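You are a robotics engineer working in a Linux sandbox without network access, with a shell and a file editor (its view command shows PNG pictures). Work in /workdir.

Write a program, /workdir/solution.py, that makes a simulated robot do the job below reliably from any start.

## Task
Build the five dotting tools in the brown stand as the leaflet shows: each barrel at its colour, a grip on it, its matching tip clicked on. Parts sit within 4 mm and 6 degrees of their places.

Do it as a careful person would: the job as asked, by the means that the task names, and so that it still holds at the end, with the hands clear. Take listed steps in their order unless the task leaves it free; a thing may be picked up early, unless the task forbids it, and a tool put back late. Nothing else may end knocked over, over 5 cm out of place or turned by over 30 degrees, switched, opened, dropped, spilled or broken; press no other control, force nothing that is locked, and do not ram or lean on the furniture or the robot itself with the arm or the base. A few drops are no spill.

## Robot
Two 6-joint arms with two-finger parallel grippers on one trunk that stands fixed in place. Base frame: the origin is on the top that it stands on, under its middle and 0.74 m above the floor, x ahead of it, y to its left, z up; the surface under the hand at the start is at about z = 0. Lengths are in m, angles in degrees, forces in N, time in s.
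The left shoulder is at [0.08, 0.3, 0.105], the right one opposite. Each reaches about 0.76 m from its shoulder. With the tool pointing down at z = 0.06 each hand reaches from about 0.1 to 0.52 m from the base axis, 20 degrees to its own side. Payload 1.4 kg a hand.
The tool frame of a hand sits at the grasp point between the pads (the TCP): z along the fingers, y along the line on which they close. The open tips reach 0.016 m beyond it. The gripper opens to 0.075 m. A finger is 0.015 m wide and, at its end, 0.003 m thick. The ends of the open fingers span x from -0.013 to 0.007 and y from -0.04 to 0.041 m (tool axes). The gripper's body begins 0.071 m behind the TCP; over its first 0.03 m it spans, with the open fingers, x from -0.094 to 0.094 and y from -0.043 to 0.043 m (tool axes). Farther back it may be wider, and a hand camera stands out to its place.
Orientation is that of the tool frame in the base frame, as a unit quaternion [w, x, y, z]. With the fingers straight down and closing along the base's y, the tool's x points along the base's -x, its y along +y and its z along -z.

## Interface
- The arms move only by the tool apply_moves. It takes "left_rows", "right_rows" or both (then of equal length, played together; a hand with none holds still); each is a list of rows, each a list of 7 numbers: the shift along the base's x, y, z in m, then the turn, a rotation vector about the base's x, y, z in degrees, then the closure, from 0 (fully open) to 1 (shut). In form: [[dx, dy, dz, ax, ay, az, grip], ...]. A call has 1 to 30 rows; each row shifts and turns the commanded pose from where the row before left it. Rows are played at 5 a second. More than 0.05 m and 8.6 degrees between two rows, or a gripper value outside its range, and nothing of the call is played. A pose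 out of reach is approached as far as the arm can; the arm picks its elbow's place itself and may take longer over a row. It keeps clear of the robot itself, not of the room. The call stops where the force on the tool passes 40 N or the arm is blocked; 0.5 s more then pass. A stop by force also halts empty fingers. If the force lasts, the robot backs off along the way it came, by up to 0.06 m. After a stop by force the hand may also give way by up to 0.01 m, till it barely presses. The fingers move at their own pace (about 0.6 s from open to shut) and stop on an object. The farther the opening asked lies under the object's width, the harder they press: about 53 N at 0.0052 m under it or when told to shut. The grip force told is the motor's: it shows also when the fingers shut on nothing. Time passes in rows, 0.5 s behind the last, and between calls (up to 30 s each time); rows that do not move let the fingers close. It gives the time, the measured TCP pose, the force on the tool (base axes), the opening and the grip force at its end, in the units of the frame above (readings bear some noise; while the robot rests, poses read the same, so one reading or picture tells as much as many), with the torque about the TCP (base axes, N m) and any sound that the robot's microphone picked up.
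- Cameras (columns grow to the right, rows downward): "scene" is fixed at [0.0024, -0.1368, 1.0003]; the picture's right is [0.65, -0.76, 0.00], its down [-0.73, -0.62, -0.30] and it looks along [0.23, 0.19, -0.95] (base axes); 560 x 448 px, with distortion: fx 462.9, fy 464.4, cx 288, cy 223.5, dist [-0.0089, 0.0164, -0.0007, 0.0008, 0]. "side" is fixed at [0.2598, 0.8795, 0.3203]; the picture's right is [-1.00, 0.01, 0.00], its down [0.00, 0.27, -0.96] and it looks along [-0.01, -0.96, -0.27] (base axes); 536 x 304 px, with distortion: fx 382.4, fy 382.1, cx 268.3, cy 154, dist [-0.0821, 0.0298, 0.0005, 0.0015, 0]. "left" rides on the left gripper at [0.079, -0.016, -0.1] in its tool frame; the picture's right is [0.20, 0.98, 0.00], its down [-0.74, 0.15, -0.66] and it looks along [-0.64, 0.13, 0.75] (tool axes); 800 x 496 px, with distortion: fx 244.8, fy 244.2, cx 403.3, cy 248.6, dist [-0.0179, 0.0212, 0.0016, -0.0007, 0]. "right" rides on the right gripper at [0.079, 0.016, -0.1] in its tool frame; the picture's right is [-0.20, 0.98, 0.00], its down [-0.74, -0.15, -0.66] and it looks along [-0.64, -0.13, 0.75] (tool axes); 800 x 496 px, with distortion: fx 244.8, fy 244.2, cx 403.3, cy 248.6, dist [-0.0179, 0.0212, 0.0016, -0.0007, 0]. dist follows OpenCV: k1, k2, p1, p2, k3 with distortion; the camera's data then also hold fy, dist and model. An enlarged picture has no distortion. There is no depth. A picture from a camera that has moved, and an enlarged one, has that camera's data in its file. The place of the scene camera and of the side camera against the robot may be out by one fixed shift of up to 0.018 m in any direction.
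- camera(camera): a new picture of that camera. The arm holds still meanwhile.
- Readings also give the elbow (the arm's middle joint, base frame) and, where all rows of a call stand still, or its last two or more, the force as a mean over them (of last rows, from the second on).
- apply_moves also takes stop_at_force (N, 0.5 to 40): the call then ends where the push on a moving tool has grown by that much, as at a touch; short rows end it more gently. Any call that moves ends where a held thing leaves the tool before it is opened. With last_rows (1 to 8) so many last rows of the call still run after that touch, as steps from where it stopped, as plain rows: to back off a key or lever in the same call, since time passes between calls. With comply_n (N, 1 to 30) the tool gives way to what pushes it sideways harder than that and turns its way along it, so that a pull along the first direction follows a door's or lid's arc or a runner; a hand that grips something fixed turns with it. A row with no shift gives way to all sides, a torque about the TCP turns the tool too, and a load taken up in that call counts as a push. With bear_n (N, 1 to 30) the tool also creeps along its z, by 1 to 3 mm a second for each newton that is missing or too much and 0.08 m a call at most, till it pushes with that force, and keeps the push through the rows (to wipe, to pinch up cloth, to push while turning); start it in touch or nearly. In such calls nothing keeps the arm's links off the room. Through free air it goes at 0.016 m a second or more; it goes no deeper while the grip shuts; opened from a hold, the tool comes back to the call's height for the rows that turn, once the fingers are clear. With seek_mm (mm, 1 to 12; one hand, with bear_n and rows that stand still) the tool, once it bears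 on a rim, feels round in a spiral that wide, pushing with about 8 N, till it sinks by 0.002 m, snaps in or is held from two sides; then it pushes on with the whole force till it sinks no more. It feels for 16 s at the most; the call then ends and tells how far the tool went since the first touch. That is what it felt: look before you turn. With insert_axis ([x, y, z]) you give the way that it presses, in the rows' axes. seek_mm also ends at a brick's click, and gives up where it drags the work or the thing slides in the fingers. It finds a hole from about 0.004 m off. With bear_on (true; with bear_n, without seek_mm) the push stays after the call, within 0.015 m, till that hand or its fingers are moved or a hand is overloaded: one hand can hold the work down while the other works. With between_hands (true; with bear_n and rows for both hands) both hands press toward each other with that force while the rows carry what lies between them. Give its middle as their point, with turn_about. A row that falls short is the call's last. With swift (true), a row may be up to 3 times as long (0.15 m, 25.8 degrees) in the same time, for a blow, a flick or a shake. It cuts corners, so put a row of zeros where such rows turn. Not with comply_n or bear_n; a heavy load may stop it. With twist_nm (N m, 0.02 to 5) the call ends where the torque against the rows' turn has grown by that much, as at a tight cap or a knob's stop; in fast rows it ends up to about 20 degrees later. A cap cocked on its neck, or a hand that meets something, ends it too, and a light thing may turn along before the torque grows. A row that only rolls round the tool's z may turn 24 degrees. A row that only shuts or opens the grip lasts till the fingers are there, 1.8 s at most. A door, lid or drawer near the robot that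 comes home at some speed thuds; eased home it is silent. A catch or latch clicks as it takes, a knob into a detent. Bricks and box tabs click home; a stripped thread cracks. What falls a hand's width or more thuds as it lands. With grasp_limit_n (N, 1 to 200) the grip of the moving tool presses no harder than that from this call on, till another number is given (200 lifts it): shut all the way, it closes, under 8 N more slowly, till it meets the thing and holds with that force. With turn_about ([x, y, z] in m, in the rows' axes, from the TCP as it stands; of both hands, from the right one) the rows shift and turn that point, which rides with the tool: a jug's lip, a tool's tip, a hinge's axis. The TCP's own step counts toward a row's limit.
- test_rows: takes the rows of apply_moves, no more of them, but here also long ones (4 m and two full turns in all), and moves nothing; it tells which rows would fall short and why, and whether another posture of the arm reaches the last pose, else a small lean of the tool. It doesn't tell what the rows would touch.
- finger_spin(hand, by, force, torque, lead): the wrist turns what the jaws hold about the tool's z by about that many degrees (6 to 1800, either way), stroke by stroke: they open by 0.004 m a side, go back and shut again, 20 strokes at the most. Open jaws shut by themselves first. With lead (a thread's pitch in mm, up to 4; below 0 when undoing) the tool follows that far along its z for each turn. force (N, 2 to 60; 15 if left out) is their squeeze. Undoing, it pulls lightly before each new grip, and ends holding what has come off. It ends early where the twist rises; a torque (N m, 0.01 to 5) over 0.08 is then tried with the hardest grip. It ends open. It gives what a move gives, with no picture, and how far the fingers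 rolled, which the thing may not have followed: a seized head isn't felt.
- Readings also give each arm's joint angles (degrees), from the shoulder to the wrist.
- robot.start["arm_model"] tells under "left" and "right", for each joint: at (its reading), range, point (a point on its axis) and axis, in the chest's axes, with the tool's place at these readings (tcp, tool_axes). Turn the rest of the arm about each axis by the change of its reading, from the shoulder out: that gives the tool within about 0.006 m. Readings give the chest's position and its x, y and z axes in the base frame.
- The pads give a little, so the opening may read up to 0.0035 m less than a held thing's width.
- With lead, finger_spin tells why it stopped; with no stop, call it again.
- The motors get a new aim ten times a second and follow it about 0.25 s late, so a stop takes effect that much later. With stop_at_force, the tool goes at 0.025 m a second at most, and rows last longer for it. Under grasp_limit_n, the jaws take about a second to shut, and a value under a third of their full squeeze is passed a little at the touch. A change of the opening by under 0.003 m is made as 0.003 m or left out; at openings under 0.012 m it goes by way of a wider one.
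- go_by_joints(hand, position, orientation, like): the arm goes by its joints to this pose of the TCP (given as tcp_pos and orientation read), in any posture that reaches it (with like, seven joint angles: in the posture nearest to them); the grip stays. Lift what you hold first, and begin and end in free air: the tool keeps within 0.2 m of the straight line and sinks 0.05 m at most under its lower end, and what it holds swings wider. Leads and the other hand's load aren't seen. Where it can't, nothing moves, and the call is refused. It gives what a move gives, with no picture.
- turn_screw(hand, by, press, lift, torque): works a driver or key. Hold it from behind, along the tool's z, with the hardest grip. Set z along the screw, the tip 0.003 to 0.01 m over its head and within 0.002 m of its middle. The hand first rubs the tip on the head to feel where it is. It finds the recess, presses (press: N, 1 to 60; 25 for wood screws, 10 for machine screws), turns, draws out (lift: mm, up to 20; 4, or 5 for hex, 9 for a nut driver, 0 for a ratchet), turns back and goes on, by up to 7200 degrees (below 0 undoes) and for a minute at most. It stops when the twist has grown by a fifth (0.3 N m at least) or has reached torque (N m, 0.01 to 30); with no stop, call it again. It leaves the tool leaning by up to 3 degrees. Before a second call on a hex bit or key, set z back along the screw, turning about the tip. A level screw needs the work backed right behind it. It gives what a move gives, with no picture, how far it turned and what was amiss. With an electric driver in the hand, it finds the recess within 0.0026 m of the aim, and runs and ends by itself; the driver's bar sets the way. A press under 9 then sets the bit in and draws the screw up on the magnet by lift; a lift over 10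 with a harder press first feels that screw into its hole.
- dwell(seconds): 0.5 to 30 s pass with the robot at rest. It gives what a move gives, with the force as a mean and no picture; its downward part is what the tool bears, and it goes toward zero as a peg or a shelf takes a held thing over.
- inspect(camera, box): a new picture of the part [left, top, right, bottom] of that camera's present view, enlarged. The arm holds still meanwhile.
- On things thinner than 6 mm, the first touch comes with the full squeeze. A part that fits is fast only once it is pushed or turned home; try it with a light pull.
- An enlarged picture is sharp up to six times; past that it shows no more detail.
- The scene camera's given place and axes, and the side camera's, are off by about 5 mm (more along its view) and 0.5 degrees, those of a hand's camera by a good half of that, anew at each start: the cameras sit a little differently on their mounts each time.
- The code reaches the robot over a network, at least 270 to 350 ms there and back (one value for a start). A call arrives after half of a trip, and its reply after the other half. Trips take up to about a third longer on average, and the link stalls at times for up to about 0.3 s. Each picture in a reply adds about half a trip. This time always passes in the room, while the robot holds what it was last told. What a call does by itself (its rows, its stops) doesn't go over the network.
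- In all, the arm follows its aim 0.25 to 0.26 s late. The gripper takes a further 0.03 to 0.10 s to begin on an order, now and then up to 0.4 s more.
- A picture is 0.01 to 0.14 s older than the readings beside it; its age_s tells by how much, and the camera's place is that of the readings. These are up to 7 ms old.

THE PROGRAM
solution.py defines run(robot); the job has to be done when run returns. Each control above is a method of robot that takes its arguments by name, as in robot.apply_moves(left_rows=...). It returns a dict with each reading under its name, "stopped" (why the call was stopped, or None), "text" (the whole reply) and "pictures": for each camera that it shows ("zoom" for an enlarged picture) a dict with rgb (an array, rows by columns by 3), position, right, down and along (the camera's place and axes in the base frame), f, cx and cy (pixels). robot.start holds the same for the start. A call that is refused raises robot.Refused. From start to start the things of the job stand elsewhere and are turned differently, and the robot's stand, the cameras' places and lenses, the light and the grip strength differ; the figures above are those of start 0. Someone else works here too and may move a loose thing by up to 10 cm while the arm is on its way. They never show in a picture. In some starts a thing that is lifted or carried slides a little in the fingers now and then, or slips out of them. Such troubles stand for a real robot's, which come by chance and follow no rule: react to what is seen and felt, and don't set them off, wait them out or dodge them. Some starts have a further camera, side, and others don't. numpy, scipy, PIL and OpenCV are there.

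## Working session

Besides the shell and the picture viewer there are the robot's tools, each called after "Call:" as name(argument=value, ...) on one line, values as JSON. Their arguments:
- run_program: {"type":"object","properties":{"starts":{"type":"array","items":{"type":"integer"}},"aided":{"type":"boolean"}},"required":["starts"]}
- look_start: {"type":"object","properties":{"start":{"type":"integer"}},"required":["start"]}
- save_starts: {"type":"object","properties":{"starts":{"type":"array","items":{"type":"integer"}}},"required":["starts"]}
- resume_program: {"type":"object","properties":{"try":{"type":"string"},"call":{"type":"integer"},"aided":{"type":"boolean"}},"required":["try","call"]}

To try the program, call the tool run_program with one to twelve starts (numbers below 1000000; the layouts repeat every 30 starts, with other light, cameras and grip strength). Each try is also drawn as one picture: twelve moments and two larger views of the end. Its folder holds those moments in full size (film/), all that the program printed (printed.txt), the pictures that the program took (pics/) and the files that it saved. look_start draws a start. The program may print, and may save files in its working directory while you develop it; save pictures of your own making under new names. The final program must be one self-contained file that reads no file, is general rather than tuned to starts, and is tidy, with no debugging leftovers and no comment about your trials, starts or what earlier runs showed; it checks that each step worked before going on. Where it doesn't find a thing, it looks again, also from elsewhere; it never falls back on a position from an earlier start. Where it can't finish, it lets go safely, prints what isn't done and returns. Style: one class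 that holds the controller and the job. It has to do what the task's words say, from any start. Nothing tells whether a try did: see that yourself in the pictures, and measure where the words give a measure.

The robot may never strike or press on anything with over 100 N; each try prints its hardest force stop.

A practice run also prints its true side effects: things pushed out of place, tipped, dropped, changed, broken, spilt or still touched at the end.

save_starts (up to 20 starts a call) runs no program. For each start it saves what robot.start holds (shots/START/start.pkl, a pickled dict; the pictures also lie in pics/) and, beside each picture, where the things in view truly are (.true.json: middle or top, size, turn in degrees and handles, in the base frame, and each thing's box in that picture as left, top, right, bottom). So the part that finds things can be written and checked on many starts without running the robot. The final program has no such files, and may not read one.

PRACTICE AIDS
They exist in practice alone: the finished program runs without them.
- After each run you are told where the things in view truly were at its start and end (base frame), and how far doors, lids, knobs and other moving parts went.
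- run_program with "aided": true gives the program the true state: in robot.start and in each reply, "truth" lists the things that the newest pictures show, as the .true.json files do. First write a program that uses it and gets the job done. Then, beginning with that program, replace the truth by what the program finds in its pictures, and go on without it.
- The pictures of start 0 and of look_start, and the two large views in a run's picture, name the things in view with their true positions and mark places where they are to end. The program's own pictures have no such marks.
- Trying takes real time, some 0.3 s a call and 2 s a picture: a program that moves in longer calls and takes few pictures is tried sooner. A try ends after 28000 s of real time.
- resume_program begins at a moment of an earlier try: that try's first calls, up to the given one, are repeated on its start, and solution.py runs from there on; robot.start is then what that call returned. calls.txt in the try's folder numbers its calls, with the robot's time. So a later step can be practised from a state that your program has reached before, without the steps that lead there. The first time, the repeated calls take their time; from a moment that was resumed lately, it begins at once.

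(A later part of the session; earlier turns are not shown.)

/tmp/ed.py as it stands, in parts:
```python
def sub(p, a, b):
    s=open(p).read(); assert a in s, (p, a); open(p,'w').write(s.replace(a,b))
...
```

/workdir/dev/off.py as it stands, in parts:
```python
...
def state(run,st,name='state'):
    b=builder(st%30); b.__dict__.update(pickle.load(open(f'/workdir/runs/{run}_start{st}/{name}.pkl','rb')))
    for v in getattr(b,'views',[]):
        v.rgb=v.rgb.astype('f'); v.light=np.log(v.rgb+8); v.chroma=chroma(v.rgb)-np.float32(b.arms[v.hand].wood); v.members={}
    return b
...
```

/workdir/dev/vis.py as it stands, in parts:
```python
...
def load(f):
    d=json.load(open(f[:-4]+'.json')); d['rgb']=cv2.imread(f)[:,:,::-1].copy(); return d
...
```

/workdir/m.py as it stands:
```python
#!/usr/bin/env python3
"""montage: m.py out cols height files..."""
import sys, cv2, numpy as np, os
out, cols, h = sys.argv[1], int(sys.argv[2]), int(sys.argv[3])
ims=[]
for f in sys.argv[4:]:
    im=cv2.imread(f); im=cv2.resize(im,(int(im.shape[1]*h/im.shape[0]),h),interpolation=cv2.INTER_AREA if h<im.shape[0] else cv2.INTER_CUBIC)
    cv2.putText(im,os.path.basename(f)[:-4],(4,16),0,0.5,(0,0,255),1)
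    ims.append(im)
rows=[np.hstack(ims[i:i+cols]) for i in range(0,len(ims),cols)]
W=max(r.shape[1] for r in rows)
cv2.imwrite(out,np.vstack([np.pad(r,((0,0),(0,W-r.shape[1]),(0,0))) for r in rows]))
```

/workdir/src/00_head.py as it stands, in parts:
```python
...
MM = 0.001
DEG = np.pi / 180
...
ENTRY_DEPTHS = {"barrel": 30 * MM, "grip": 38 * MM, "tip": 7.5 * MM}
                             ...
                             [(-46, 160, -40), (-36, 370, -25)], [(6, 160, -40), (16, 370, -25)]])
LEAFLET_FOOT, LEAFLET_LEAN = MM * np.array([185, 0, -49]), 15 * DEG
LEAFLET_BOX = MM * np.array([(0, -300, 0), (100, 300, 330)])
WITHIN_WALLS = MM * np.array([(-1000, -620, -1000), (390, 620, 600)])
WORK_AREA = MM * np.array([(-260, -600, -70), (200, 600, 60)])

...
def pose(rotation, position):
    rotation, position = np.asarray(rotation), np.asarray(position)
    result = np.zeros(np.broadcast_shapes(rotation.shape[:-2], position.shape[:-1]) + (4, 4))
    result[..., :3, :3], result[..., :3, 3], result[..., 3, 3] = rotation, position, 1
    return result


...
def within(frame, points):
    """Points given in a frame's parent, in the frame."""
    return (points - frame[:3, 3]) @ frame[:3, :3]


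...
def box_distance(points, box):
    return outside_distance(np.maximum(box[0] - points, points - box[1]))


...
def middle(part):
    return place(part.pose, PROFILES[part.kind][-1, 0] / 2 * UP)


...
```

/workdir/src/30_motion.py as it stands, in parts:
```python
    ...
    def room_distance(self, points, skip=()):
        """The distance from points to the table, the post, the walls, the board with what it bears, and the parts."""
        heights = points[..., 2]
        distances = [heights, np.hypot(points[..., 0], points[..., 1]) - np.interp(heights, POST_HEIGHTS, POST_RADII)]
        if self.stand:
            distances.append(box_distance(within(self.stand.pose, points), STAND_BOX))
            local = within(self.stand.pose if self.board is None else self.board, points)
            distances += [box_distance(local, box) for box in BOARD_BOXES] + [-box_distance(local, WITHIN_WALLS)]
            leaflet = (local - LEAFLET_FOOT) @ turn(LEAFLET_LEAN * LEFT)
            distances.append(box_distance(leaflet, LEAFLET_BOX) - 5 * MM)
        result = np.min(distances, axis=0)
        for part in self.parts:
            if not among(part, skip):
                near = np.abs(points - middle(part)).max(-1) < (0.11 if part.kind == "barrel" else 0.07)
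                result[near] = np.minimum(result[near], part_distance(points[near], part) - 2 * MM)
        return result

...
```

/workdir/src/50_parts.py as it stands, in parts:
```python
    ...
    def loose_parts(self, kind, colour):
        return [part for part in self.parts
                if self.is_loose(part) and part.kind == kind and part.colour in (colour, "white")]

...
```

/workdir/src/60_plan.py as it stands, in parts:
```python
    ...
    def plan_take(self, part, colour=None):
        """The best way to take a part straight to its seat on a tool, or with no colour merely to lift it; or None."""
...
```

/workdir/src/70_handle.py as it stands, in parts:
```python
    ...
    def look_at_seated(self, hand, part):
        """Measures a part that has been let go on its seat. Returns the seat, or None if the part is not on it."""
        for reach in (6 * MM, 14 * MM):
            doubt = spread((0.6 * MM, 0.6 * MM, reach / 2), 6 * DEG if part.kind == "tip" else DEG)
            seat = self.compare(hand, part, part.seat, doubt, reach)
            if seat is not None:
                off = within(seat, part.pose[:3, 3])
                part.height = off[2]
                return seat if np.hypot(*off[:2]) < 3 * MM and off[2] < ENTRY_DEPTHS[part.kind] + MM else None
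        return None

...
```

```bash
cd /workdir && cat src/80_job.py src/90_debug.py dev/r4.py; cat /tmp/ed.py; cat dev/off.py; ls runs | tail -20; ls runs/025_start11 | head -80
```

```text
    # ----- The job -----

    def survey(self):
        for spot in place(self.board, np.pad(SEARCH_SPOTS[:LAID_OUT_SPOTS], ((0, 0), (0, 1)))):
            self.scan(spot)

    def is_done(self, kind, colour):
        part = self.built(kind, colour)
        return bool(part) and part.height < SEAT_TOLERANCE and (part.clicked or kind != "tip")

    def advance(self, kind, colour):
        """Does the next step toward having the part of this kind on the tool of this colour."""
        holder = next((hand for hand, arm in self.arms.items() if arm.held), None)
        if holder:
            return self.seat_part(holder, colour)
        if self.built(kind, colour):
            return self.press_home(self.built(kind, colour))
        parts = self.search(kind, colour, self.last_seen)
        if not parts:
            raise RuntimeError(f"no {kind} for the {colour} tool was found")
        plans = [self.plan_take(part, colour) for part in parts]
        plans = plans if any(plans) else [self.plan_take(part) for part in parts]
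        if not any(plans):
            for part in parts:
                self.lose(part)
            raise RuntimeError(f"no hand can get at a {kind} for the {colour} tool")
        plan = min(filter(None, plans), key=lambda plan: plan.cost + 10 * max(0.85 - plan.part.quality, 0))
        if self.take(plan) and not plan.direct:
            self.lay_down(plan.hand, colour)

    def free_hands(self, colour):
        """Opens fingers that hold nothing or hold a part on its seat, and lifts the hands clear."""
        for hand, arm in self.arms.items():
            part = arm.held
            if part and (part.seat or not self.feels(hand, part)):
                arm.held, seat = None, self.seat_pose(part.kind, colour)
                if np.hypot(*within(seat, part.pose[:3, 3])[:2]) < 4 * MM:
                    part.seat, part.pose, part.height = colour, seat, np.inf
                else:
                    self.lose(part)
            if not arm.held and arm.closure == 1:
                self.set_opening(hand, open_width("grip"))
            if self.clearance(hand, self.joints(hand), self.opening(hand), floor=TRAVEL_FLOOR)[0] < 0:
                self.rise(hand, HOVER)

    def recover(self, colour, start_over):
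        """Frees the hands after a setback and looks for what went missing. To start over, lays the part down."""
        self.free_hands(colour)
        part_missing, seat_missing = self.part_missing, self.seat_missing
        self.part_missing = self.seat_missing = False
        if part_missing or seat_missing:
            self.find_stand_again()
        if part_missing:
            self.scan(self.last_seen)
        for hand, arm in self.arms.items():
            if arm.held and start_over:
                self.lay_down(hand, colour)

    def build_in(self, kind, colour):
        """Works at one part of one tool till it is home or too much has gone wrong; the hands end empty."""
        self.poor_sights, self.caution, setbacks, troubled = [], 0, 0, False
        for step in range(MOST_STEPS + MOST_SETBACKS):
            giving_up = step >= MOST_STEPS or setbacks >= MOST_SETBACKS
            try:
                if troubled or giving_up:
                    self.recover(colour, start_over=giving_up or setbacks % 2 == 0)
                troubled = False
                if giving_up or self.is_done(kind, colour):
                    return
                self.advance(kind, colour)
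            except (RuntimeError, self.robot.Refused) as setback:
                self.complain(setback)
                setbacks, troubled = setbacks + 1, True
        raise RuntimeError(f"the hands could not be freed of the {kind} for the {colour} tool")

    def complain(self, setback):
        print(f"Setback: {setback}.")

    def shows(self, view, part):
        known = part.pose
        support = self.fit([view], [part], [spread(2 * MM, DEG)], 6 * MM)[0, 0]
        part.pose = known
        return support > 0.5

    def look_over_tools(self):
        """Looks at the row of tools from the front, and doubts each part that neither hand's picture bears out."""
        unseen = [part for part in self.parts if part.seat]
        for hand in self.arms:
            if not unseen:
                break
            points = np.vstack([place(part.pose, np.outer((0, PROFILES[part.kind][-1, 0]), UP)) for part in unseen])
            self.set_opening(hand, FULL_OPENING)
            goal = self.viewpoint(hand, points, lambda tools, eyes: 6 * np.abs(eyes[:, 1]) + 2 * eyes[:, 2] ** 2,
                                  (0.15, 0.24), skip=[self.stand, *unseen])
            if goal is not None:
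                self.travel(hand, goal)
                view = self.photograph(hand, points, 20 * MM)
                view.spread = FIXED
                unseen = [part for part in unseen if not self.shows(view, part)]
        for part in unseen:
            self.doubted(part)
            if not self.built("tip", part.seat) or part.kind == "tip":
                part.height = np.inf

    def doubted(self, part):
        pass

    def steps_left(self):
        """(kind, colour) of what is not done, in the leaflet's order."""
        from_right = list(self.stand.holes if self.stand else COLOURS)
        return [(kind, colour) for kind in PROFILES for colour in (from_right if kind == "barrel" else from_right[::-1])
                if not self.is_done(kind, colour)]

    def build(self):
        try:
            self.calibrate()
            self.survey()
            for _ in range(PASSES):
                for kind, colour in self.steps_left():
                    if next((step for step in self.steps_left() if step[1] == colour), None) == (kind, colour):
                        self.build_in(kind, colour)
                self.look_over_tools()
                if not self.steps_left():
                    break
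        except (RuntimeError, self.robot.Refused) as trouble:
            print(f"Stopping: {trouble}.")
        self.withdraw()
        for kind, colour in self.steps_left():
            print(f"Not done: the {colour} tool's {kind} is not in its place.")

    def withdraw(self):
        """Takes both hands, empty, away from the work."""
        for hand, arm in self.arms.items():
            try:
                if arm.held:
                    self.rise(hand, -part_points(arm.held)[:, 2].min(), step=5 * MM, stop_at_force=6)
                    self.let_go(hand)
                self.rest(hand)
            except (RuntimeError, self.robot.Refused) as trouble:
                print(f"The {hand} hand stays where it is: {trouble}.")


import json, pickle, time, traceback
np.set_printoptions(precision=2, suppress=True, linewidth=200)
LOG = open('notes.txt', 'w', buffering=1)
def note(*a): print(*a, file=LOG)
def tw(t): return f'{(t[:3]*1000).round(2)} {(t[3:]/DEG).round(2)}'
class Proxy:
    def __init__(s, r): s.r = r; s.start = r.start; s.Refused = r.Refused; s.n = 0; s.truth = {}
    def dr(s, h, r):
        q = np.roll(r[h + '_orientation'], -1); R = Rotation.from_quat(q); last = s.__dict__.get('R' + h, R); s.__dict__['R' + h] = R
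        return np.degrees((R * last.inv()).as_rotvec()).round(1)
    def __getattr__(s, name):
        def f(**k):
            r = getattr(s.r, name)(**k); s.n += 1
            if r.get('truth'): s.truth = r['truth']
            if name != 'inspect' and name != 'camera':
                h = 'left' if 'left_rows' in k else 'right'; rows = np.array(k.get(h + '_rows', [[0] * 7]))
                extra = {a: b for a, b in r.items() if a not in s.start and a not in ('stopped', 'text', 'pictures') and 'mean force' not in a and 'joints allow' not in a and b}
                note(f"  #{s.n} t={r.get('t')} {h[0]} n={len(rows)} d={(rows[:,:3].sum(0)*1000).round(1)} w={rows[:,3:6].sum(0).round(1)} g={rows[-1,6]:.2f}", {a: b for a, b in k.items() if 'rows' not in a} or '',
                     'p', (np.array(r[h + '_tcp_pos']) * 1000).round(1), 'dr', s.dr(h, r), 'F', r[h + '_wrist_force'], 'o', r[h + '_opening'], r[h + '_grip_force'], (r['stopped'] or '')[:90], extra or '', ' '.join('NOTE ' + l for l in r['text'].split('\n') if l and ':' not in l))
            return r
        return f
class Debug(DottingToolBuilder):
    count = 0
    quiet = False
    def make_view(self, hand, picture):
        v = super().make_view(hand, picture); v.n = getattr(self.robot, 'n', 0); return v
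    def fit(self, views, bodies, spreads, reach, riders=()):
        before = [t.pose.copy() for t in [*views, *bodies]]; t0 = time.process_time()
        s = super().fit(views, bodies, spreads, reach, riders)
        if self.quiet: return s
        self.count += 1
        note(f'    fit{self.count} pics', [v.n for v in views], [b.kind for b in bodies], 'support', s.round(2).tolist(), ' | '.join(tw(twist_between(a, t.pose)) for a, t, sp in zip(before, [*views, *bodies], [v.spread for v in views] + spreads * 2) if sp.max() > 1e-11), f'{time.process_time()-t0:.1f}s')
        ims = []
        for v in views:
            o = np.ascontiguousarray(v.rgb[:, :, ::-1].astype('uint8'))
            for body in bodies:
                for e in self.edges(v, body):
                    for p in e.pixels: cv2.circle(o, tuple((p * 8).astype(int).tolist()), 8, (0, 255, 255) if e.look != 'dark' else (255, 0, 255), -1, cv2.LINE_AA, 3)
            ims.append(cv2.resize(o, (800, 496)))
        cv2.imwrite(f'fit{self.count:03d}.jpg', np.hstack(ims[:3]), [cv2.IMWRITE_JPEG_QUALITY, 85])
        return s
    def detect(self, view):
        self.quiet = True; super().detect(view); self.quiet = False
        note('  detect pic', view.n, ' '.join(f'{p.colour[:2]}{p.kind[0]}:{p.quality:.2f}' for p in self.parts if self.is_loose(p)))
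    def report(self, seat, part, support):
        note('  >> off', within(seat, part.pose[:3, 3]) * 1000, 'tilt', (part.pose[:3, 2] @ seat[:3, :3])[:2] / DEG, 'seat', seat[:3, 3] * 1000, seat[:2, 2] / DEG, 'sup', support.round(2).tolist(), 'sd', np.sqrt(np.diag(part.doubt))[:3] * 1000)
    def take(self, plan):
        note('TAKE', plan.hand, plan.part.colour, plan.part.kind, middle(plan.part) * 1000, plan.part.pose[:3, 2], 'cost', round(plan.cost, 2), 'grasp pitch', round(np.degrees(np.arccos(-plan.grasp[2, 2]))), 'direct' if plan.direct else 'STAGED')
        if not super().take(plan): note('  REPLAN'); return False
        g = np.linalg.inv(self.arms[plan.hand].in_hand); e = place(g, FINGER_END * UP); z = g[:3, 2]; t = -(e[:2] @ z[:2]) / (z[:2] @ z[:2] + 1e-9); e2 = place(plan.grasp, FINGER_END * UP); z2 = plan.grasp[:3, 2]; t2 = -(e2[:2] @ z2[:2]) / (z2[:2] @ z2[:2] + 1e-9)
        note(f'  in hand: pitch {np.degrees(np.arccos(-z[2])):.1f} depth {-t*1000:.1f} ({-t2*1000:.1f}) height {(e+t*z)[2]*1000:.1f} ({(e2+t2*z2)[2]*1000:.1f})'); return True
    def advance(self, kind, colour):
        note('ADVANCE', kind, colour, 'call', self.robot.n); self.dump(f'st{self.robot.n}'); super().advance(kind, colour)
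    def complain(self, setback):
        note('SETBACK', self.robot.n, setback)
    def doubted(self, part):
        note('DOUBTED', part.kind, part.seat)
    def dump(self, name):
        d = {k: v for k, v in self.__dict__.items() if k != 'robot'}
        d['readings'] = {k: v for k, v in self.readings.items() if k != 'pictures'}; d['n'] = self.robot.n
        pickle.dump(d, open(name + '.pkl', 'wb'))
def resumed(robot, blob):
    import base64
    b = Debug.__new__(Debug); b.part_missing = b.seat_missing = False; b.__dict__.update(pickle.loads(base64.b64decode(blob))); [a.__dict__.setdefault("skew", np.eye(4)) for a in b.arms.values()]; b.robot = Proxy(robot); b.robot.n = b.n
    for p in b.parts: p.__dict__.setdefault('clicked', getattr(p, 'pressed', False))
    return b
def verdict(b):
    """Logs the truth (aided runs only)."""
    things = {}
    for cam in ('scene', 'left', 'right'):
        t = b.robot.camera(camera=cam).get('truth') or []
        t = t['things'] if isinstance(t, dict) else t
        for x in t: things[(x['name'], tuple(x['centre']))] = x
    for x in sorted(things.values(), key=lambda x: (-round(x['centre'][1] / 0.02), x['centre'][2])):
        note('TRUE', x['name'], x['centre'], 'tilt', x.get('tilt'), 'z', x.get('foot_top_z'))
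def run(robot):
    b = Debug(Proxy(robot))
    cal = b.calibrate
    def quiet():
        b.quiet = True; cal(); b.quiet = False; del b.__dict__['calibrate']
    b.calibrate = quiet
    t0 = time.process_time()
    try:
        b.build()
    except Exception: note(traceback.format_exc()); print(traceback.format_exc())
    note('END cpu', time.process_time() - t0, 'heights', ' '.join(f'{p.seat[:2]}{p.kind[0]}:{p.height*1000:.1f}' for p in b.parts if p.seat))
    if robot.start.get('truth'): verdict(b)
def sub(p, a, b):
    s=open(p).read(); assert a in s, (p, a); open(p,'w').write(s.replace(a,b))
def cut(p, a, b, new):
    s=open(p).read(); i=s.index(a); j=s.index(b,i) if b else len(s); open(p,'w').write(s[:i]+new+s[j:])
H,A,V,M,C,P,L,D,J,G=('/workdir/src/'+n+'.py' for n in '00_head 10_arm 20_vision 30_motion 40_calibrate 50_parts 60_plan 70_handle 80_job 90_debug'.split())
import glob,pickle,json,sys,time
exec(''.join(open(f).read() for f in sorted(glob.glob('/workdir/src/[0-8]*.py'))))
np.set_printoptions(precision=2,suppress=True,linewidth=200)
def loadpic(f):
    d=json.load(open(f[:-4]+'.json')); d['rgb']=cv2.imread(f)[:,:,::-1].copy(); return d
def builder(start):
    return DottingToolBuilder(Record(start=pickle.load(open(f'/workdir/shots/{start}/start.pkl','rb'))))
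def zooms(d,b):
    log=[json.loads(l) for l in open(d+'/log.jsonl')]; zs=[l for l in log if l['call']=='inspect']
    for f,l in zip(sorted(glob.glob(d+'/pics/*_zoom.png')),zs):
        b.readings.update(l['r']); yield l['args']['camera'],loadpic(f)
def overlay(b,view,bodies,k=1):
    o=cv2.resize(view.rgb[:,:,::-1].astype('uint8'),None,fx=k,fy=k,interpolation=cv2.INTER_CUBIC)
    for body in bodies:
        for e in b.edges(view,body):
            for p in e.pixels: cv2.circle(o,tuple(((p+.5)*k*8-4).astype(int).tolist()),8,(0,255,255) if e.look!='dark' else (255,0,255),-1,cv2.LINE_AA,3)
    return o
def tile(ims,cols,w=600,out='/workdir/v/a.png'):
    h=int(w*.62); ims=[cv2.resize(i,(w,h),interpolation=cv2.INTER_AREA) for i in ims]; ims+=[np.zeros_like(ims[0])]*(-len(ims)%cols)
    cv2.imwrite(out,np.vstack([np.hstack(ims[i:i+cols]) for i in range(0,len(ims),cols)]))
def state(run,st,name='state'):
    b=builder(st%30); b.__dict__.update(pickle.load(open(f'/workdir/runs/{run}_start{st}/{name}.pkl','rb')))
    for v in getattr(b,'views',[]):
        v.rgb=v.rgb.astype('f'); v.light=np.log(v.rgb+8); v.chroma=chroma(v.rgb)-np.float32(b.arms[v.hand].wood); v.members={}
    return b
def truth(st):
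    T={}
    for f in glob.glob(f'/workdir/shots/{st}/pics/*.true.json'):
        for t in json.load(open(f))['things']: T[(t['name'],tuple(t['centre']))]=t
    return list(T.values())
def truepart(t):
    n=t['name']; kind=[k for k in PROFILES if k in n][0]; col=n.split()[0]
    ti=t['tilt']*DEG; y=(t['yaw']-(90 if kind=='barrel' else 0))*DEG
    ax=np.array([np.sin(ti)*np.cos(y),np.sin(ti)*np.sin(y),np.cos(ti)])
    return Record(kind=kind,colour=col,sightings=[],seat=None,pose=pose_along(ax,t['centre']-ax*t['size'][2]/2))
def trueparts(st): return [truepart(t) for t in truth(st) if any(k in t['name'] for k in PROFILES)]
sys.path.insert(0,'/workdir/dev')
from pic import picfile
def viewof(b,run,st,call,hand):
    v=b.make_view(hand,loadpic(picfile(f'{run}_start{st}',call))); v.hands=[(b.seen_tool(v),b.opening(hand))]; return v
021_start5
021_start6
022_start3
022_start5
022_start6
023_start0
023_start4
023_start5
024_start10
024_start12
024_start19
024_start22
024_start28
024_start8
025_start11
025_start13
025_start14
025_start15
025_start7
025_start9
calls.txt
film
film.png
fit001.jpg
fit002.jpg
fit003.jpg
fit004.jpg
fit005.jpg
fit006.jpg
fit007.jpg
fit008.jpg
fit009.jpg
fit010.jpg
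fit011.jpg
fit012.jpg
fit013.jpg
fit014.jpg
fit015.jpg
fit016.jpg
fit017.jpg
fit018.jpg
fit019.jpg
fit020.jpg
fit021.jpg
fit022.jpg
fit023.jpg
fit024.jpg
fit025.jpg
fit026.jpg
fit027.jpg
fit028.jpg
fit029.jpg
fit030.jpg
fit031.jpg
fit032.jpg
fit033.jpg
fit034.jpg
fit035.jpg
fit036.jpg
fit037.jpg
fit038.jpg
fit039.jpg
fit040.jpg
fit041.jpg
fit042.jpg
fit043.jpg
fit044.jpg
fit045.jpg
fit046.jpg
fit047.jpg
fit048.jpg
fit049.jpg
fit050.jpg
fit051.jpg
fit052.jpg
fit053.jpg
fit054.jpg
fit055.jpg
fit056.jpg
fit057.jpg
fit058.jpg
fit059.jpg
fit060.jpg
fit061.jpg
fit062.jpg
fit063.jpg
fit064.jpg
fit065.jpg
fit066.jpg
fit067.jpg
fit068.jpg
fit069.jpg
fit070.jpg
fit071.jpg
fit072.jpg
fit073.jpg
fit074.jpg
fit075.jpg
fit076.jpg
fit077.jpg
```

```bash
cd /workdir && cp -r src /tmp/src_bak7 && python3 - <<'E'
exec(open('/tmp/ed.py').read())
sub(H,"LEAFLET_FOOT, LEAFLET_LEAN = MM * np.array([185, 0, -49]), 15 * DEG","LEAFLET_FOOT, LEAFLET_LEAN = MM * np.array([201, 0, -49]), 28 * DEG")
sub(H,"(200, 600, 60)])","(215, 600, 60)])")
sub(M,"box_distance(leaflet, LEAFLET_BOX) - 5 * MM)","box_distance(leaflet, LEAFLET_BOX))")
sub(D,"return seat if np.hypot(*off[:2]) < 3 * MM and off[2] < ENTRY_DEPTHS[part.kind] + MM else None","return seat if np.hypot(*off[:2]) < 3 * MM and -5 * MM < off[2] < ENTRY_DEPTHS[part.kind] + MM else None")
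E
grep -n "SETBACK\|DOUBTED\|END\|REPLAN\|STAGED\|NOTE\|ADVANCE tip blue\|detect pic" runs/025_start11/notes.txt | sed -n 1,200p | cut -c1-200 | tail -60; ls runs/025_start11/*.pkl; cat dev/p5.py dev/pic.py
```

```text
389:  detect pic 360 grt:0.99 whg:0.75 ret:0.99 put:0.72 blt:0.94 yet:0.99 whg:0.76
421:  detect pic 388 grt:0.99 whg:0.80 ret:0.99 put:0.72 blt:0.94 yet:0.99
454:  detect pic 417 grt:0.99 ret:0.98 put:0.72 blt:0.94 yet:0.99
510:  detect pic 468 grt:0.99 put:0.72 blt:0.94 yet:0.99
567:  detect pic 520 grt:0.99 put:0.72 blt:0.94
621:ADVANCE tip blue call 570
625:  detect pic 573 put:0.75 blt:0.80
634:ADVANCE tip blue call 580
636:SETBACK 581 the blue tip slipped out of the fingers
638:ADVANCE tip blue call 582
652:SETBACK 595 the tip is not seen on the blue tool
658:  detect pic 601 put:0.97
659:ADVANCE tip blue call 601
661:  detect pic 603 put:0.97
663:  detect pic 605 put:0.97
665:  detect pic 607 put:0.97
668:  detect pic 610 put:0.97
670:  detect pic 612 put:0.97
672:  detect pic 614 put:0.89
674:  detect pic 616 blt:0.75 put:0.89
675:SETBACK 616 no hand can get at a tip for the blue tool
680:  detect pic 621 blt:0.92 put:0.89
681:ADVANCE tip blue call 621
682:SETBACK 621 no hand can get at a tip for the blue tool
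686:  detect pic 625 blt:0.90 put:0.89
687:ADVANCE tip blue call 625
688:SETBACK 625 no hand can get at a tip for the blue tool
692:  detect pic 629 blt:0.93 put:0.89
697:  detect pic 632 blt:0.93 put:0.86
768:ADVANCE tip blue call 685
769:SETBACK 685 no hand can get at a tip for the blue tool
774:  detect pic 690 blt:0.90
775:ADVANCE tip blue call 690
776:SETBACK 690 no hand can get at a tip for the blue tool
780:  detect pic 694 blt:0.91
781:ADVANCE tip blue call 694
782:SETBACK 694 no hand can get at a tip for the blue tool
786:  detect pic 698 blt:0.94
787:ADVANCE tip blue call 698
788:SETBACK 698 no hand can get at a tip for the blue tool
792:  detect pic 702 blt:0.93
793:ADVANCE tip blue call 702
794:SETBACK 702 no hand can get at a tip for the blue tool
798:  detect pic 706 blt:0.90
814:ADVANCE tip blue call 708
815:SETBACK 708 no hand can get at a tip for the blue tool
819:  detect pic 712 blt:0.91
820:ADVANCE tip blue call 712
821:SETBACK 712 no hand can get at a tip for the blue tool
825:  detect pic 716 blt:0.92
826:ADVANCE tip blue call 716
827:SETBACK 716 no hand can get at a tip for the blue tool
831:  detect pic 720 blt:0.92
832:ADVANCE tip blue call 720
833:SETBACK 720 no hand can get at a tip for the blue tool
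837:  detect pic 724 blt:0.93
838:ADVANCE tip blue call 724
839:SETBACK 724 no hand can get at a tip for the blue tool
843:  detect pic 728 blt:0.77
861:END cpu 148.413551282 heights pub:-0.1 blb:0.0 grb:-0.7 yeb:-0.2 reb:-0.0 reg:-0.2 yeg:-0.1 grg:-0.1 blg:-0.1 pug:-0.2 ret:-0.8 yet:-0.2 grt:-0.9 put:-0.8
runs/025_start11/st102.pkl
runs/025_start11/st125.pkl
runs/025_start11/st134.pkl
runs/025_start11/st161.pkl
runs/025_start11/st170.pkl
runs/025_start11/st192.pkl
runs/025_start11/st201.pkl
runs/025_start11/st221.pkl
runs/025_start11/st231.pkl
runs/025_start11/st262.pkl
runs/025_start11/st271.pkl
runs/025_start11/st276.pkl
runs/025_start11/st284.pkl
runs/025_start11/st289.pkl
runs/025_start11/st297.pkl
runs/025_start11/st302.pkl
runs/025_start11/st310.pkl
runs/025_start11/st333.pkl
runs/025_start11/st342.pkl
runs/025_start11/st358.pkl
runs/025_start11/st367.pkl
runs/025_start11/st386.pkl
runs/025_start11/st395.pkl
runs/025_start11/st415.pkl
runs/025_start11/st423.pkl
runs/025_start11/st443.pkl
runs/025_start11/st46.pkl
runs/025_start11/st465.pkl
runs/025_start11/st475.pkl
runs/025_start11/st495.pkl
runs/025_start11/st517.pkl
runs/025_start11/st527.pkl
runs/025_start11/st547.pkl
runs/025_start11/st56.pkl
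runs/025_start11/st570.pkl
runs/025_start11/st580.pkl
runs/025_start11/st582.pkl
runs/025_start11/st601.pkl
runs/025_start11/st621.pkl
runs/025_start11/st625.pkl
runs/025_start11/st629.pkl
runs/025_start11/st638.pkl
runs/025_start11/st657.pkl
runs/025_start11/st685.pkl
runs/025_start11/st690.pkl
runs/025_start11/st694.pkl
runs/025_start11/st698.pkl
runs/025_start11/st702.pkl
runs/025_start11/st708.pkl
runs/025_start11/st712.pkl
runs/025_start11/st716.pkl
runs/025_start11/st720.pkl
runs/025_start11/st724.pkl
runs/025_start11/st94.pkl
exec(open('/workdir/dev/off.py').read())
BD={6:(.348,-.041),10:(.348,.109),15:(.348,-.041)}
def setup(st,rng,jitter=False):
    b=builder(st); T=truth(st); bd=[t['centre'] for t in T if 'board' in t['name']]
    parts=trueparts(st)
    if bd: bx,by=bd[0][:2]
    else:
        bs=[middle(p) for p in parts if p.kind=='barrel']; bx=bs[0][0]+.029; by=min(x[1] for x in bs)-.18
    b.stand=Record(kind='stand',pose=pose(np.eye(3),(bx-.032,by,STAND_TOP)),holes={c:(k-2)*HOLE_SPACING*LEFT for k,c in enumerate(['purple','blue','green','yellow','red'])})
    b.board=b.stand.pose
    for a in b.arms.values():
        if jitter: a.errors[:6]+=rng.normal(size=6)*ERROR_SIZES[:6]; a.errors[3]=rng.choice([-6,6])*DEG; a.errors[BASE_ERRORS]=-(b.true_forward('left' if a is b.arms['left'] else 'right',a.at)[0][0]-a.tool)[:3,3]
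    for p in parts:
        p.quality=1;p.height=np.inf;p.clicked=False
        if jitter and p.kind=='tip' and abs(p.pose[2,2])<.9:
            m=middle(p); ax=turn(rng.uniform(-np.pi,np.pi)*UP)@p.pose[:3,2]; p.pose=pose_along(ax,m+np.r_[rng.normal(size=2)*.005,0]-ax*.0125)
    b.parts=parts; return b
if __name__=='__main__':
  for st in range(int(sys.argv[1]),30,2):
    rng=np.random.default_rng(st+int(sys.argv[2])*100); b=setup(st,rng,int(sys.argv[2])); out=[]; t0=time.process_time()
    for kind,colour in b.steps_left():
        ps=b.loose_parts(kind,colour)
        if not ps: out.append(f'{colour[:2]}{kind[0]}:-'); p=new_part(kind,colour if kind!='grip' else 'white',UP,0*UP); b.parts.append(p)
        else:
            plans=[b.plan_take(p,colour) for p in ps]
            if any(plans): pl=min(filter(None,plans),key=lambda p:p.cost); p=pl.part; tag=f'{pl.cost:.0f}' if pl.cost>3 else ''
            else:
                plans=[b.plan_take(p) for p in ps]
                if any(plans): pl=min(filter(None,plans),key=lambda p:p.cost); p=pl.part; tag=f'S{pl.cost:.0f}'
                else: p=ps[0]; tag=f'NONE{(middle(p)*1000).round()}{p.pose[:3,2].round(1)}'
            if tag: out.append(f'{colour[:2]}{kind[0]}:{tag}')
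        p.seat=colour; p.pose=b.seat_pose(kind,colour); p.height=0; p.clicked=True
        if kind=='tip':
            try: b.plan_press(p)
            except RuntimeError: out.append('NOPRESS'+colour)
    print(st,b.stand.pose[:2,3].round(2),' '.join(out),f'{time.process_time()-t0:.0f}s',flush=True)
import sys,glob
def picfile(run,call):
    calls=[l.split() for l in open(f'/workdir/runs/{run}/calls.txt')]
    ins=[int(c[0]) for c in calls if c[-1]=='inspect']
    fs=sorted(glob.glob(f'/workdir/runs/{run}/pics/*_zoom.png'),key=lambda f:int(f.split('/')[-1].split('_')[0]))
    ins=ins[-len(fs):]
    return fs[ins.index(call)]
if __name__=='__main__': print(' '.join(picfile(sys.argv[1],int(c)) for c in sys.argv[2:]))
```

```bash
cd /workdir && cat > dev/g1.py <<'E'
exec(open('/workdir/dev/off.py').read())
for st in (621,625,690,716):
    b=state('025',11,f'st{st}')
    for p in b.loose_parts('tip','blue'):
        t0=time.time()
        pl=b.plan_take(p,'blue'); pl2=b.plan_take(p)
        print(st,within(b.board,middle(p))*1000,p.pose[:3,2],middle(p)*1000,pl and (pl.hand,pl.cost),pl2 and (pl2.hand,pl2.cost),time.time()-t0)
E
python3 dev/g1.py; python3 m.py v/a.png 2 420 $(python3 dev/pic.py 025_start11 621 690 716 728)
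```

```text
621 [194.21   7.97 -42.08] [-0.93 -0.29 -0.21] [508.45 118.02   6.42] None None 0.9247405529022217
625 [195.47   9.27 -41.99] [-0.93 -0.32 -0.16] [509.71 119.32   6.5 ] None None 0.9231650829315186
690 [195.22   8.69 -42.08] [-0.93 -0.3  -0.21] [509.47 118.74   6.42] None None 0.9069914817810059
716 [194.78   9.56 -41.88] [-0.96 -0.26 -0.07] [509.02 119.6    6.62] None ('left', np.float64(3.0782040851223873)) 0.8879187107086182
```

View /workdir/v/a.png

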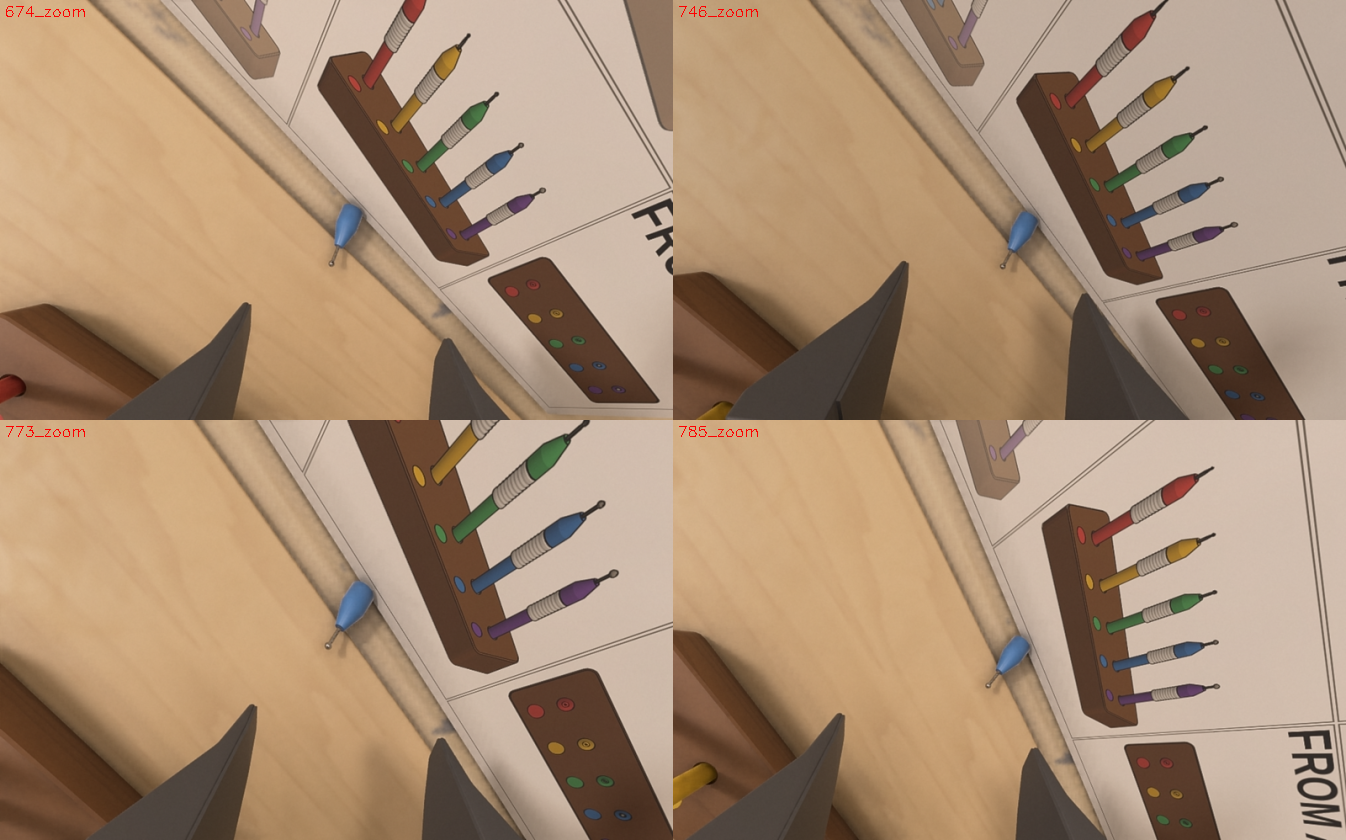

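```bash
cd /workdir && for f in $(grep -l "slipped\|leaves\|left the" runs/*/notes.txt); do echo == $f; grep -n -B3 "slipped" $f | cut -c1-260 | head -12; done; python3 - <<'E'
import json,glob
T={}
for f in glob.glob('/workdir/shots/11/pics/*.true.json'):
    for t in json.load(open(f))['things']: T[t['name']]=t
for n,t in T.items(): print(n,t['centre'],t['size'])
E
```

```text
== runs/014_start0/notes.txt
== runs/017_start2/notes.txt
135-  #138 t=216.2 l n=1 d=[0.9 1.7 0.2] w=[0.5 0.1 0.1] g=0.73 {'stop_at_force': 12} p [351.3 454.1  33.3] F [-1.6, -1.0, -1.6] o 0.0205 0.0  
136-  #139 t=217.5 l n=1 d=[0. 0. 0.] w=[0. 0. 0.] g=1.00  p [351.8 454.2  32.8] F [-1.0, -0.5, 0.6] o 0.0076 55.9  
137-  #140 t=219.1 l n=4 d=[-0.5 -0.2 54.8] w=[-0.  0.  0.] g=1.00  p [350.7 453.2  86.7] F [0.0, -0.5, -0.9] o 0.0 42.5 stopped in row 4 (left hand): the held thing left the tool; the commanded pose is now the  {'stopped in row 4 (left hand)': 'the held thing
138:SETBACK the yellow barrel slipped out of the fingers
--
742-  in hand: pitch 85.9 depth 5.6 (4.0) height 10.2 (10.5)
743-ADVANCE tip blue call 666
744-  #667 t=920.1 r n=20 d=[ 71.7 189.8  79.6] w=[ 43.8 -88.3  49.5] g=1.00  p [ 335.2 -152.1  175.2] F [-0.7, -2.1, -1.4] o 0.0 43.5 stopped in row 12 (right hand): the held thing left the tool; the commanded pose is now th {'heard': 'thud', 'stopped in row 
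745:SETBACK the blue tip slipped out of the fingers
== runs/019_start4/notes.txt
239-  in hand: pitch 39.1 depth 5.1 (8.0) height 17.6 (20.0)
240-ADVANCE grip yellow call 229
241-  #230 t=358.3 r n=13 d=[-93.7 317.8  88.5] w=[-0.4 -0.  39.5] g=1.00  p [413.9 -10.3 136. ] dr [-0.1 -0.1 20. ] F [-2.4, -1.5, -0.9] o 0.0 45.9 stopped in row 7 (right hand): the held thing left the tool; the commanded pose is now the {'heard': 'thud', 's
242:SETBACK 230 the white grip slipped out of the fingers
== runs/022_start3/notes.txt
354-  #327 t=468.9 l n=12 d=[ -0.5 312.4  47.7] w=[11.4 30.7 40.5] g=0.00  p [329.9 330.2 222.9] dr [11.7 33.  37.9] F [0.8, 0.3, -2.8] o 0.0747 0.0   
355-  #328 t=474.0 r n=17 d=[257.8  29.1 266.3] w=[-38.5 -95.   26.3] g=1.00  p [ 475.3 -288.4  347.3] dr [-39.3 -95.7  18.8] F [-0.8, -0.1, 0.3] o 0.0127 53.3   
356-  #329 t=478.3 r n=16 d=[-172.   382.2 -172.2] w=[-13.8  -9.4  63.3] g=1.00  p [332.   75.  186.9] dr [-14.7  -9.3  58.2] F [-0.3, 0.9, 0.2] o 0.0 41.1 stopped in row 15 (right hand): the held thing left the tool; the commanded pose is now th {'heard': 'th
357:SETBACK 329 the red tip slipped out of the fingers
== runs/025_start11/notes.txt
633-  in hand: pitch 91.9 depth 5.3 (5.0) height 11.8 (10.5)
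634-ADVANCE tip blue call 580
635-  #581 t=868.7 r n=19 d=[ 85.2 166.7  78.3] w=[ 58.7 -84.2  22.1] g=1.00  p [311.3  56.9 161.5] dr [ 60.  -83.6   5.1] F [0.1, -0.5, 2.2] o 0.0 44.8 stopped in row 19 (right hand): the held thing left the tool; the commanded pose is now th {'heard': 'thud'
636:SETBACK 581 the blue tip slipped out of the fingers
== runs/025_start9/notes.txt
331-  in hand: pitch 30.2 depth 7.8 (8.0) height 19.2 (20.0)
332-ADVANCE grip purple call 309
333-  #310 t=465.2 r n=11 d=[-99.6 189.6  87.9] w=[-0.4 -3.4 29.8] g=1.00  p [396.2 -75.2 174.9] dr [ 9.3 -5.9  4.7] F [-1.7, -0.2, -2.9] o 0.0 39.9 stopped in row 5 (right hand): the held thing left the tool; the commanded pose is now the {'stopped in row 5 (
334:SETBACK 310 the white grip slipped out of the fingers
red tool barrel [0.319, 0.373, 0.024] [0.011, 0.011, 0.112]
white ribbed grip [0.381, -0.244, 0.024] [0.014, 0.014, 0.03]
yellow tool barrel [0.319, 0.457, 0.024] [0.011, 0.011, 0.112]
green tool barrel [0.319, 0.289, 0.024] [0.011, 0.011, 0.112]
blue tool barrel [0.319, 0.415, 0.024] [0.011, 0.011, 0.112]
purple tool barrel [0.319, 0.331, 0.024] [0.011, 0.011, 0.112]
red ball tip [0.202, -0.188, 0.013] [0.014, 0.014, 0.038]
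yellow ball tip [0.181, -0.039, 0.009] [0.014, 0.014, 0.038]
green ball tip [0.291, -0.255, 0.014] [0.014, 0.014, 0.038]
blue ball tip [0.228, -0.103, 0.014] [0.014, 0.014, 0.039]
purple ball tip [0.283, -0.155, 0.029] [0.014, 0.014, 0.04]
tool work board [0.348, 0.109, 0.012] [0.8, 0.3, 0.024]
```

```bash
cd /workdir && grep -n "open_width\|feels\|\.grasp\|best_take\|grasps(\|close_on\|slack" src/*.py | cut -c1-190
```

```text
src/00_head.py:255:def grasps(kind, for_seating):
src/00_head.py:272:def open_width(kind):
src/20_vision.py:148:            for slack in (3, 2, 1, 1):
src/20_vision.py:149:                weights = trusts / (1 + ((misses - rows @ step) / (slack * sizes)) ** 2) / (2 * sizes) ** 2
src/30_motion.py:119:                if not self.feels(hand, arm.held):
src/60_plan.py:16:    def cheapest(self, hand, ways, costs, opening, skip, slack=0):
src/60_plan.py:19:        With slack, a way that was chosen before still passes when it has become a little tighter.
src/60_plan.py:24:        reachable = margins > (3 - 2 * slack) * DEG
src/60_plan.py:31:                totals = costs[batch] + np.where(clear > -1.5 * slack, np.maximum(1 - clear / 2, 0) ** 2, np.inf)
src/60_plan.py:35:    def best_take(self, hand, part, grasp, near=None):
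src/60_plan.py:51:        cost, best = self.cheapest(hand, way_down(tools), costs, open_width(part.kind), [part], near is not None)
src/60_plan.py:54:    def best_seating(self, hand, kind, colour, grasp, slack=0):
src/60_plan.py:57:        cost, best = self.cheapest(hand, way_down(tools), 0, open_width(kind), self.tool_parts(colour), slack)
src/60_plan.py:63:        for own_cost, grasp in grasps(part.kind, for_seating=bool(colour)):
src/60_plan.py:66:                cost = own_cost + across + self.best_take(hand, part, grasp)[0]
src/60_plan.py:88:                    take = self.best_take(hand, laid, shifted(grasp, -3 * MM * grasp[:3, 2]))[1]
src/60_plan.py:112:            cost, best = self.cheapest(hand, ways, bends / DEG, open_width(part.kind), self.tool_parts(part.seat))
src/70_handle.py:4:    def feels(self, hand, part):
src/70_handle.py:14:    def close_on(self, hand, part):
src/70_handle.py:17:        if not self.feels(hand, part):
src/70_handle.py:29:        self.set_opening(hand, open_width(part.kind))
src/70_handle.py:38:        self.set_opening(hand, open_width(part.kind))
src/70_handle.py:39:        hover = shifted(np.matmul(*self.best_take(hand, part, plan.grasp)[1]), HOVER * UP)
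src/70_handle.py:46:        take = self.best_take(hand, part, plan.grasp, hover)[1]
src/70_handle.py:63:        self.close_on(hand, part)
src/70_handle.py:105:        centres, radii = self.spheres(other, self.reach(other, other_tools)[0], open_width(kind))
src/70_handle.py:261:        seated = self.best_seating(hand, part.kind, colour, np.linalg.inv(self.arms[hand].in_hand), slack=1)[1]
src/70_handle.py:313:        self.set_opening(hand, open_width(part.kind))
src/70_handle.py:321:        self.close_on(hand, part)
src/80_job.py:36:            if part and (part.seat or not self.feels(hand, part)):
src/80_job.py:43:                self.set_opening(hand, open_width("grip"))
src/90_debug.py:50:        note('TAKE', plan.hand, plan.part.colour, plan.part.kind, middle(plan.part) * 1000, plan.part.pose[:3, 2], 'cost', round(plan.cost, 2), 'grasp pitch', round(np.deg
src/90_debug.py:52:        g = np.linalg.inv(self.arms[plan.hand].in_hand); e = place(g, FINGER_END * UP); z = g[:3, 2]; t = -(e[:2] @ z[:2]) / (z[:2] @ z[:2] + 1e-9); e2 = place(plan.grasp,
```

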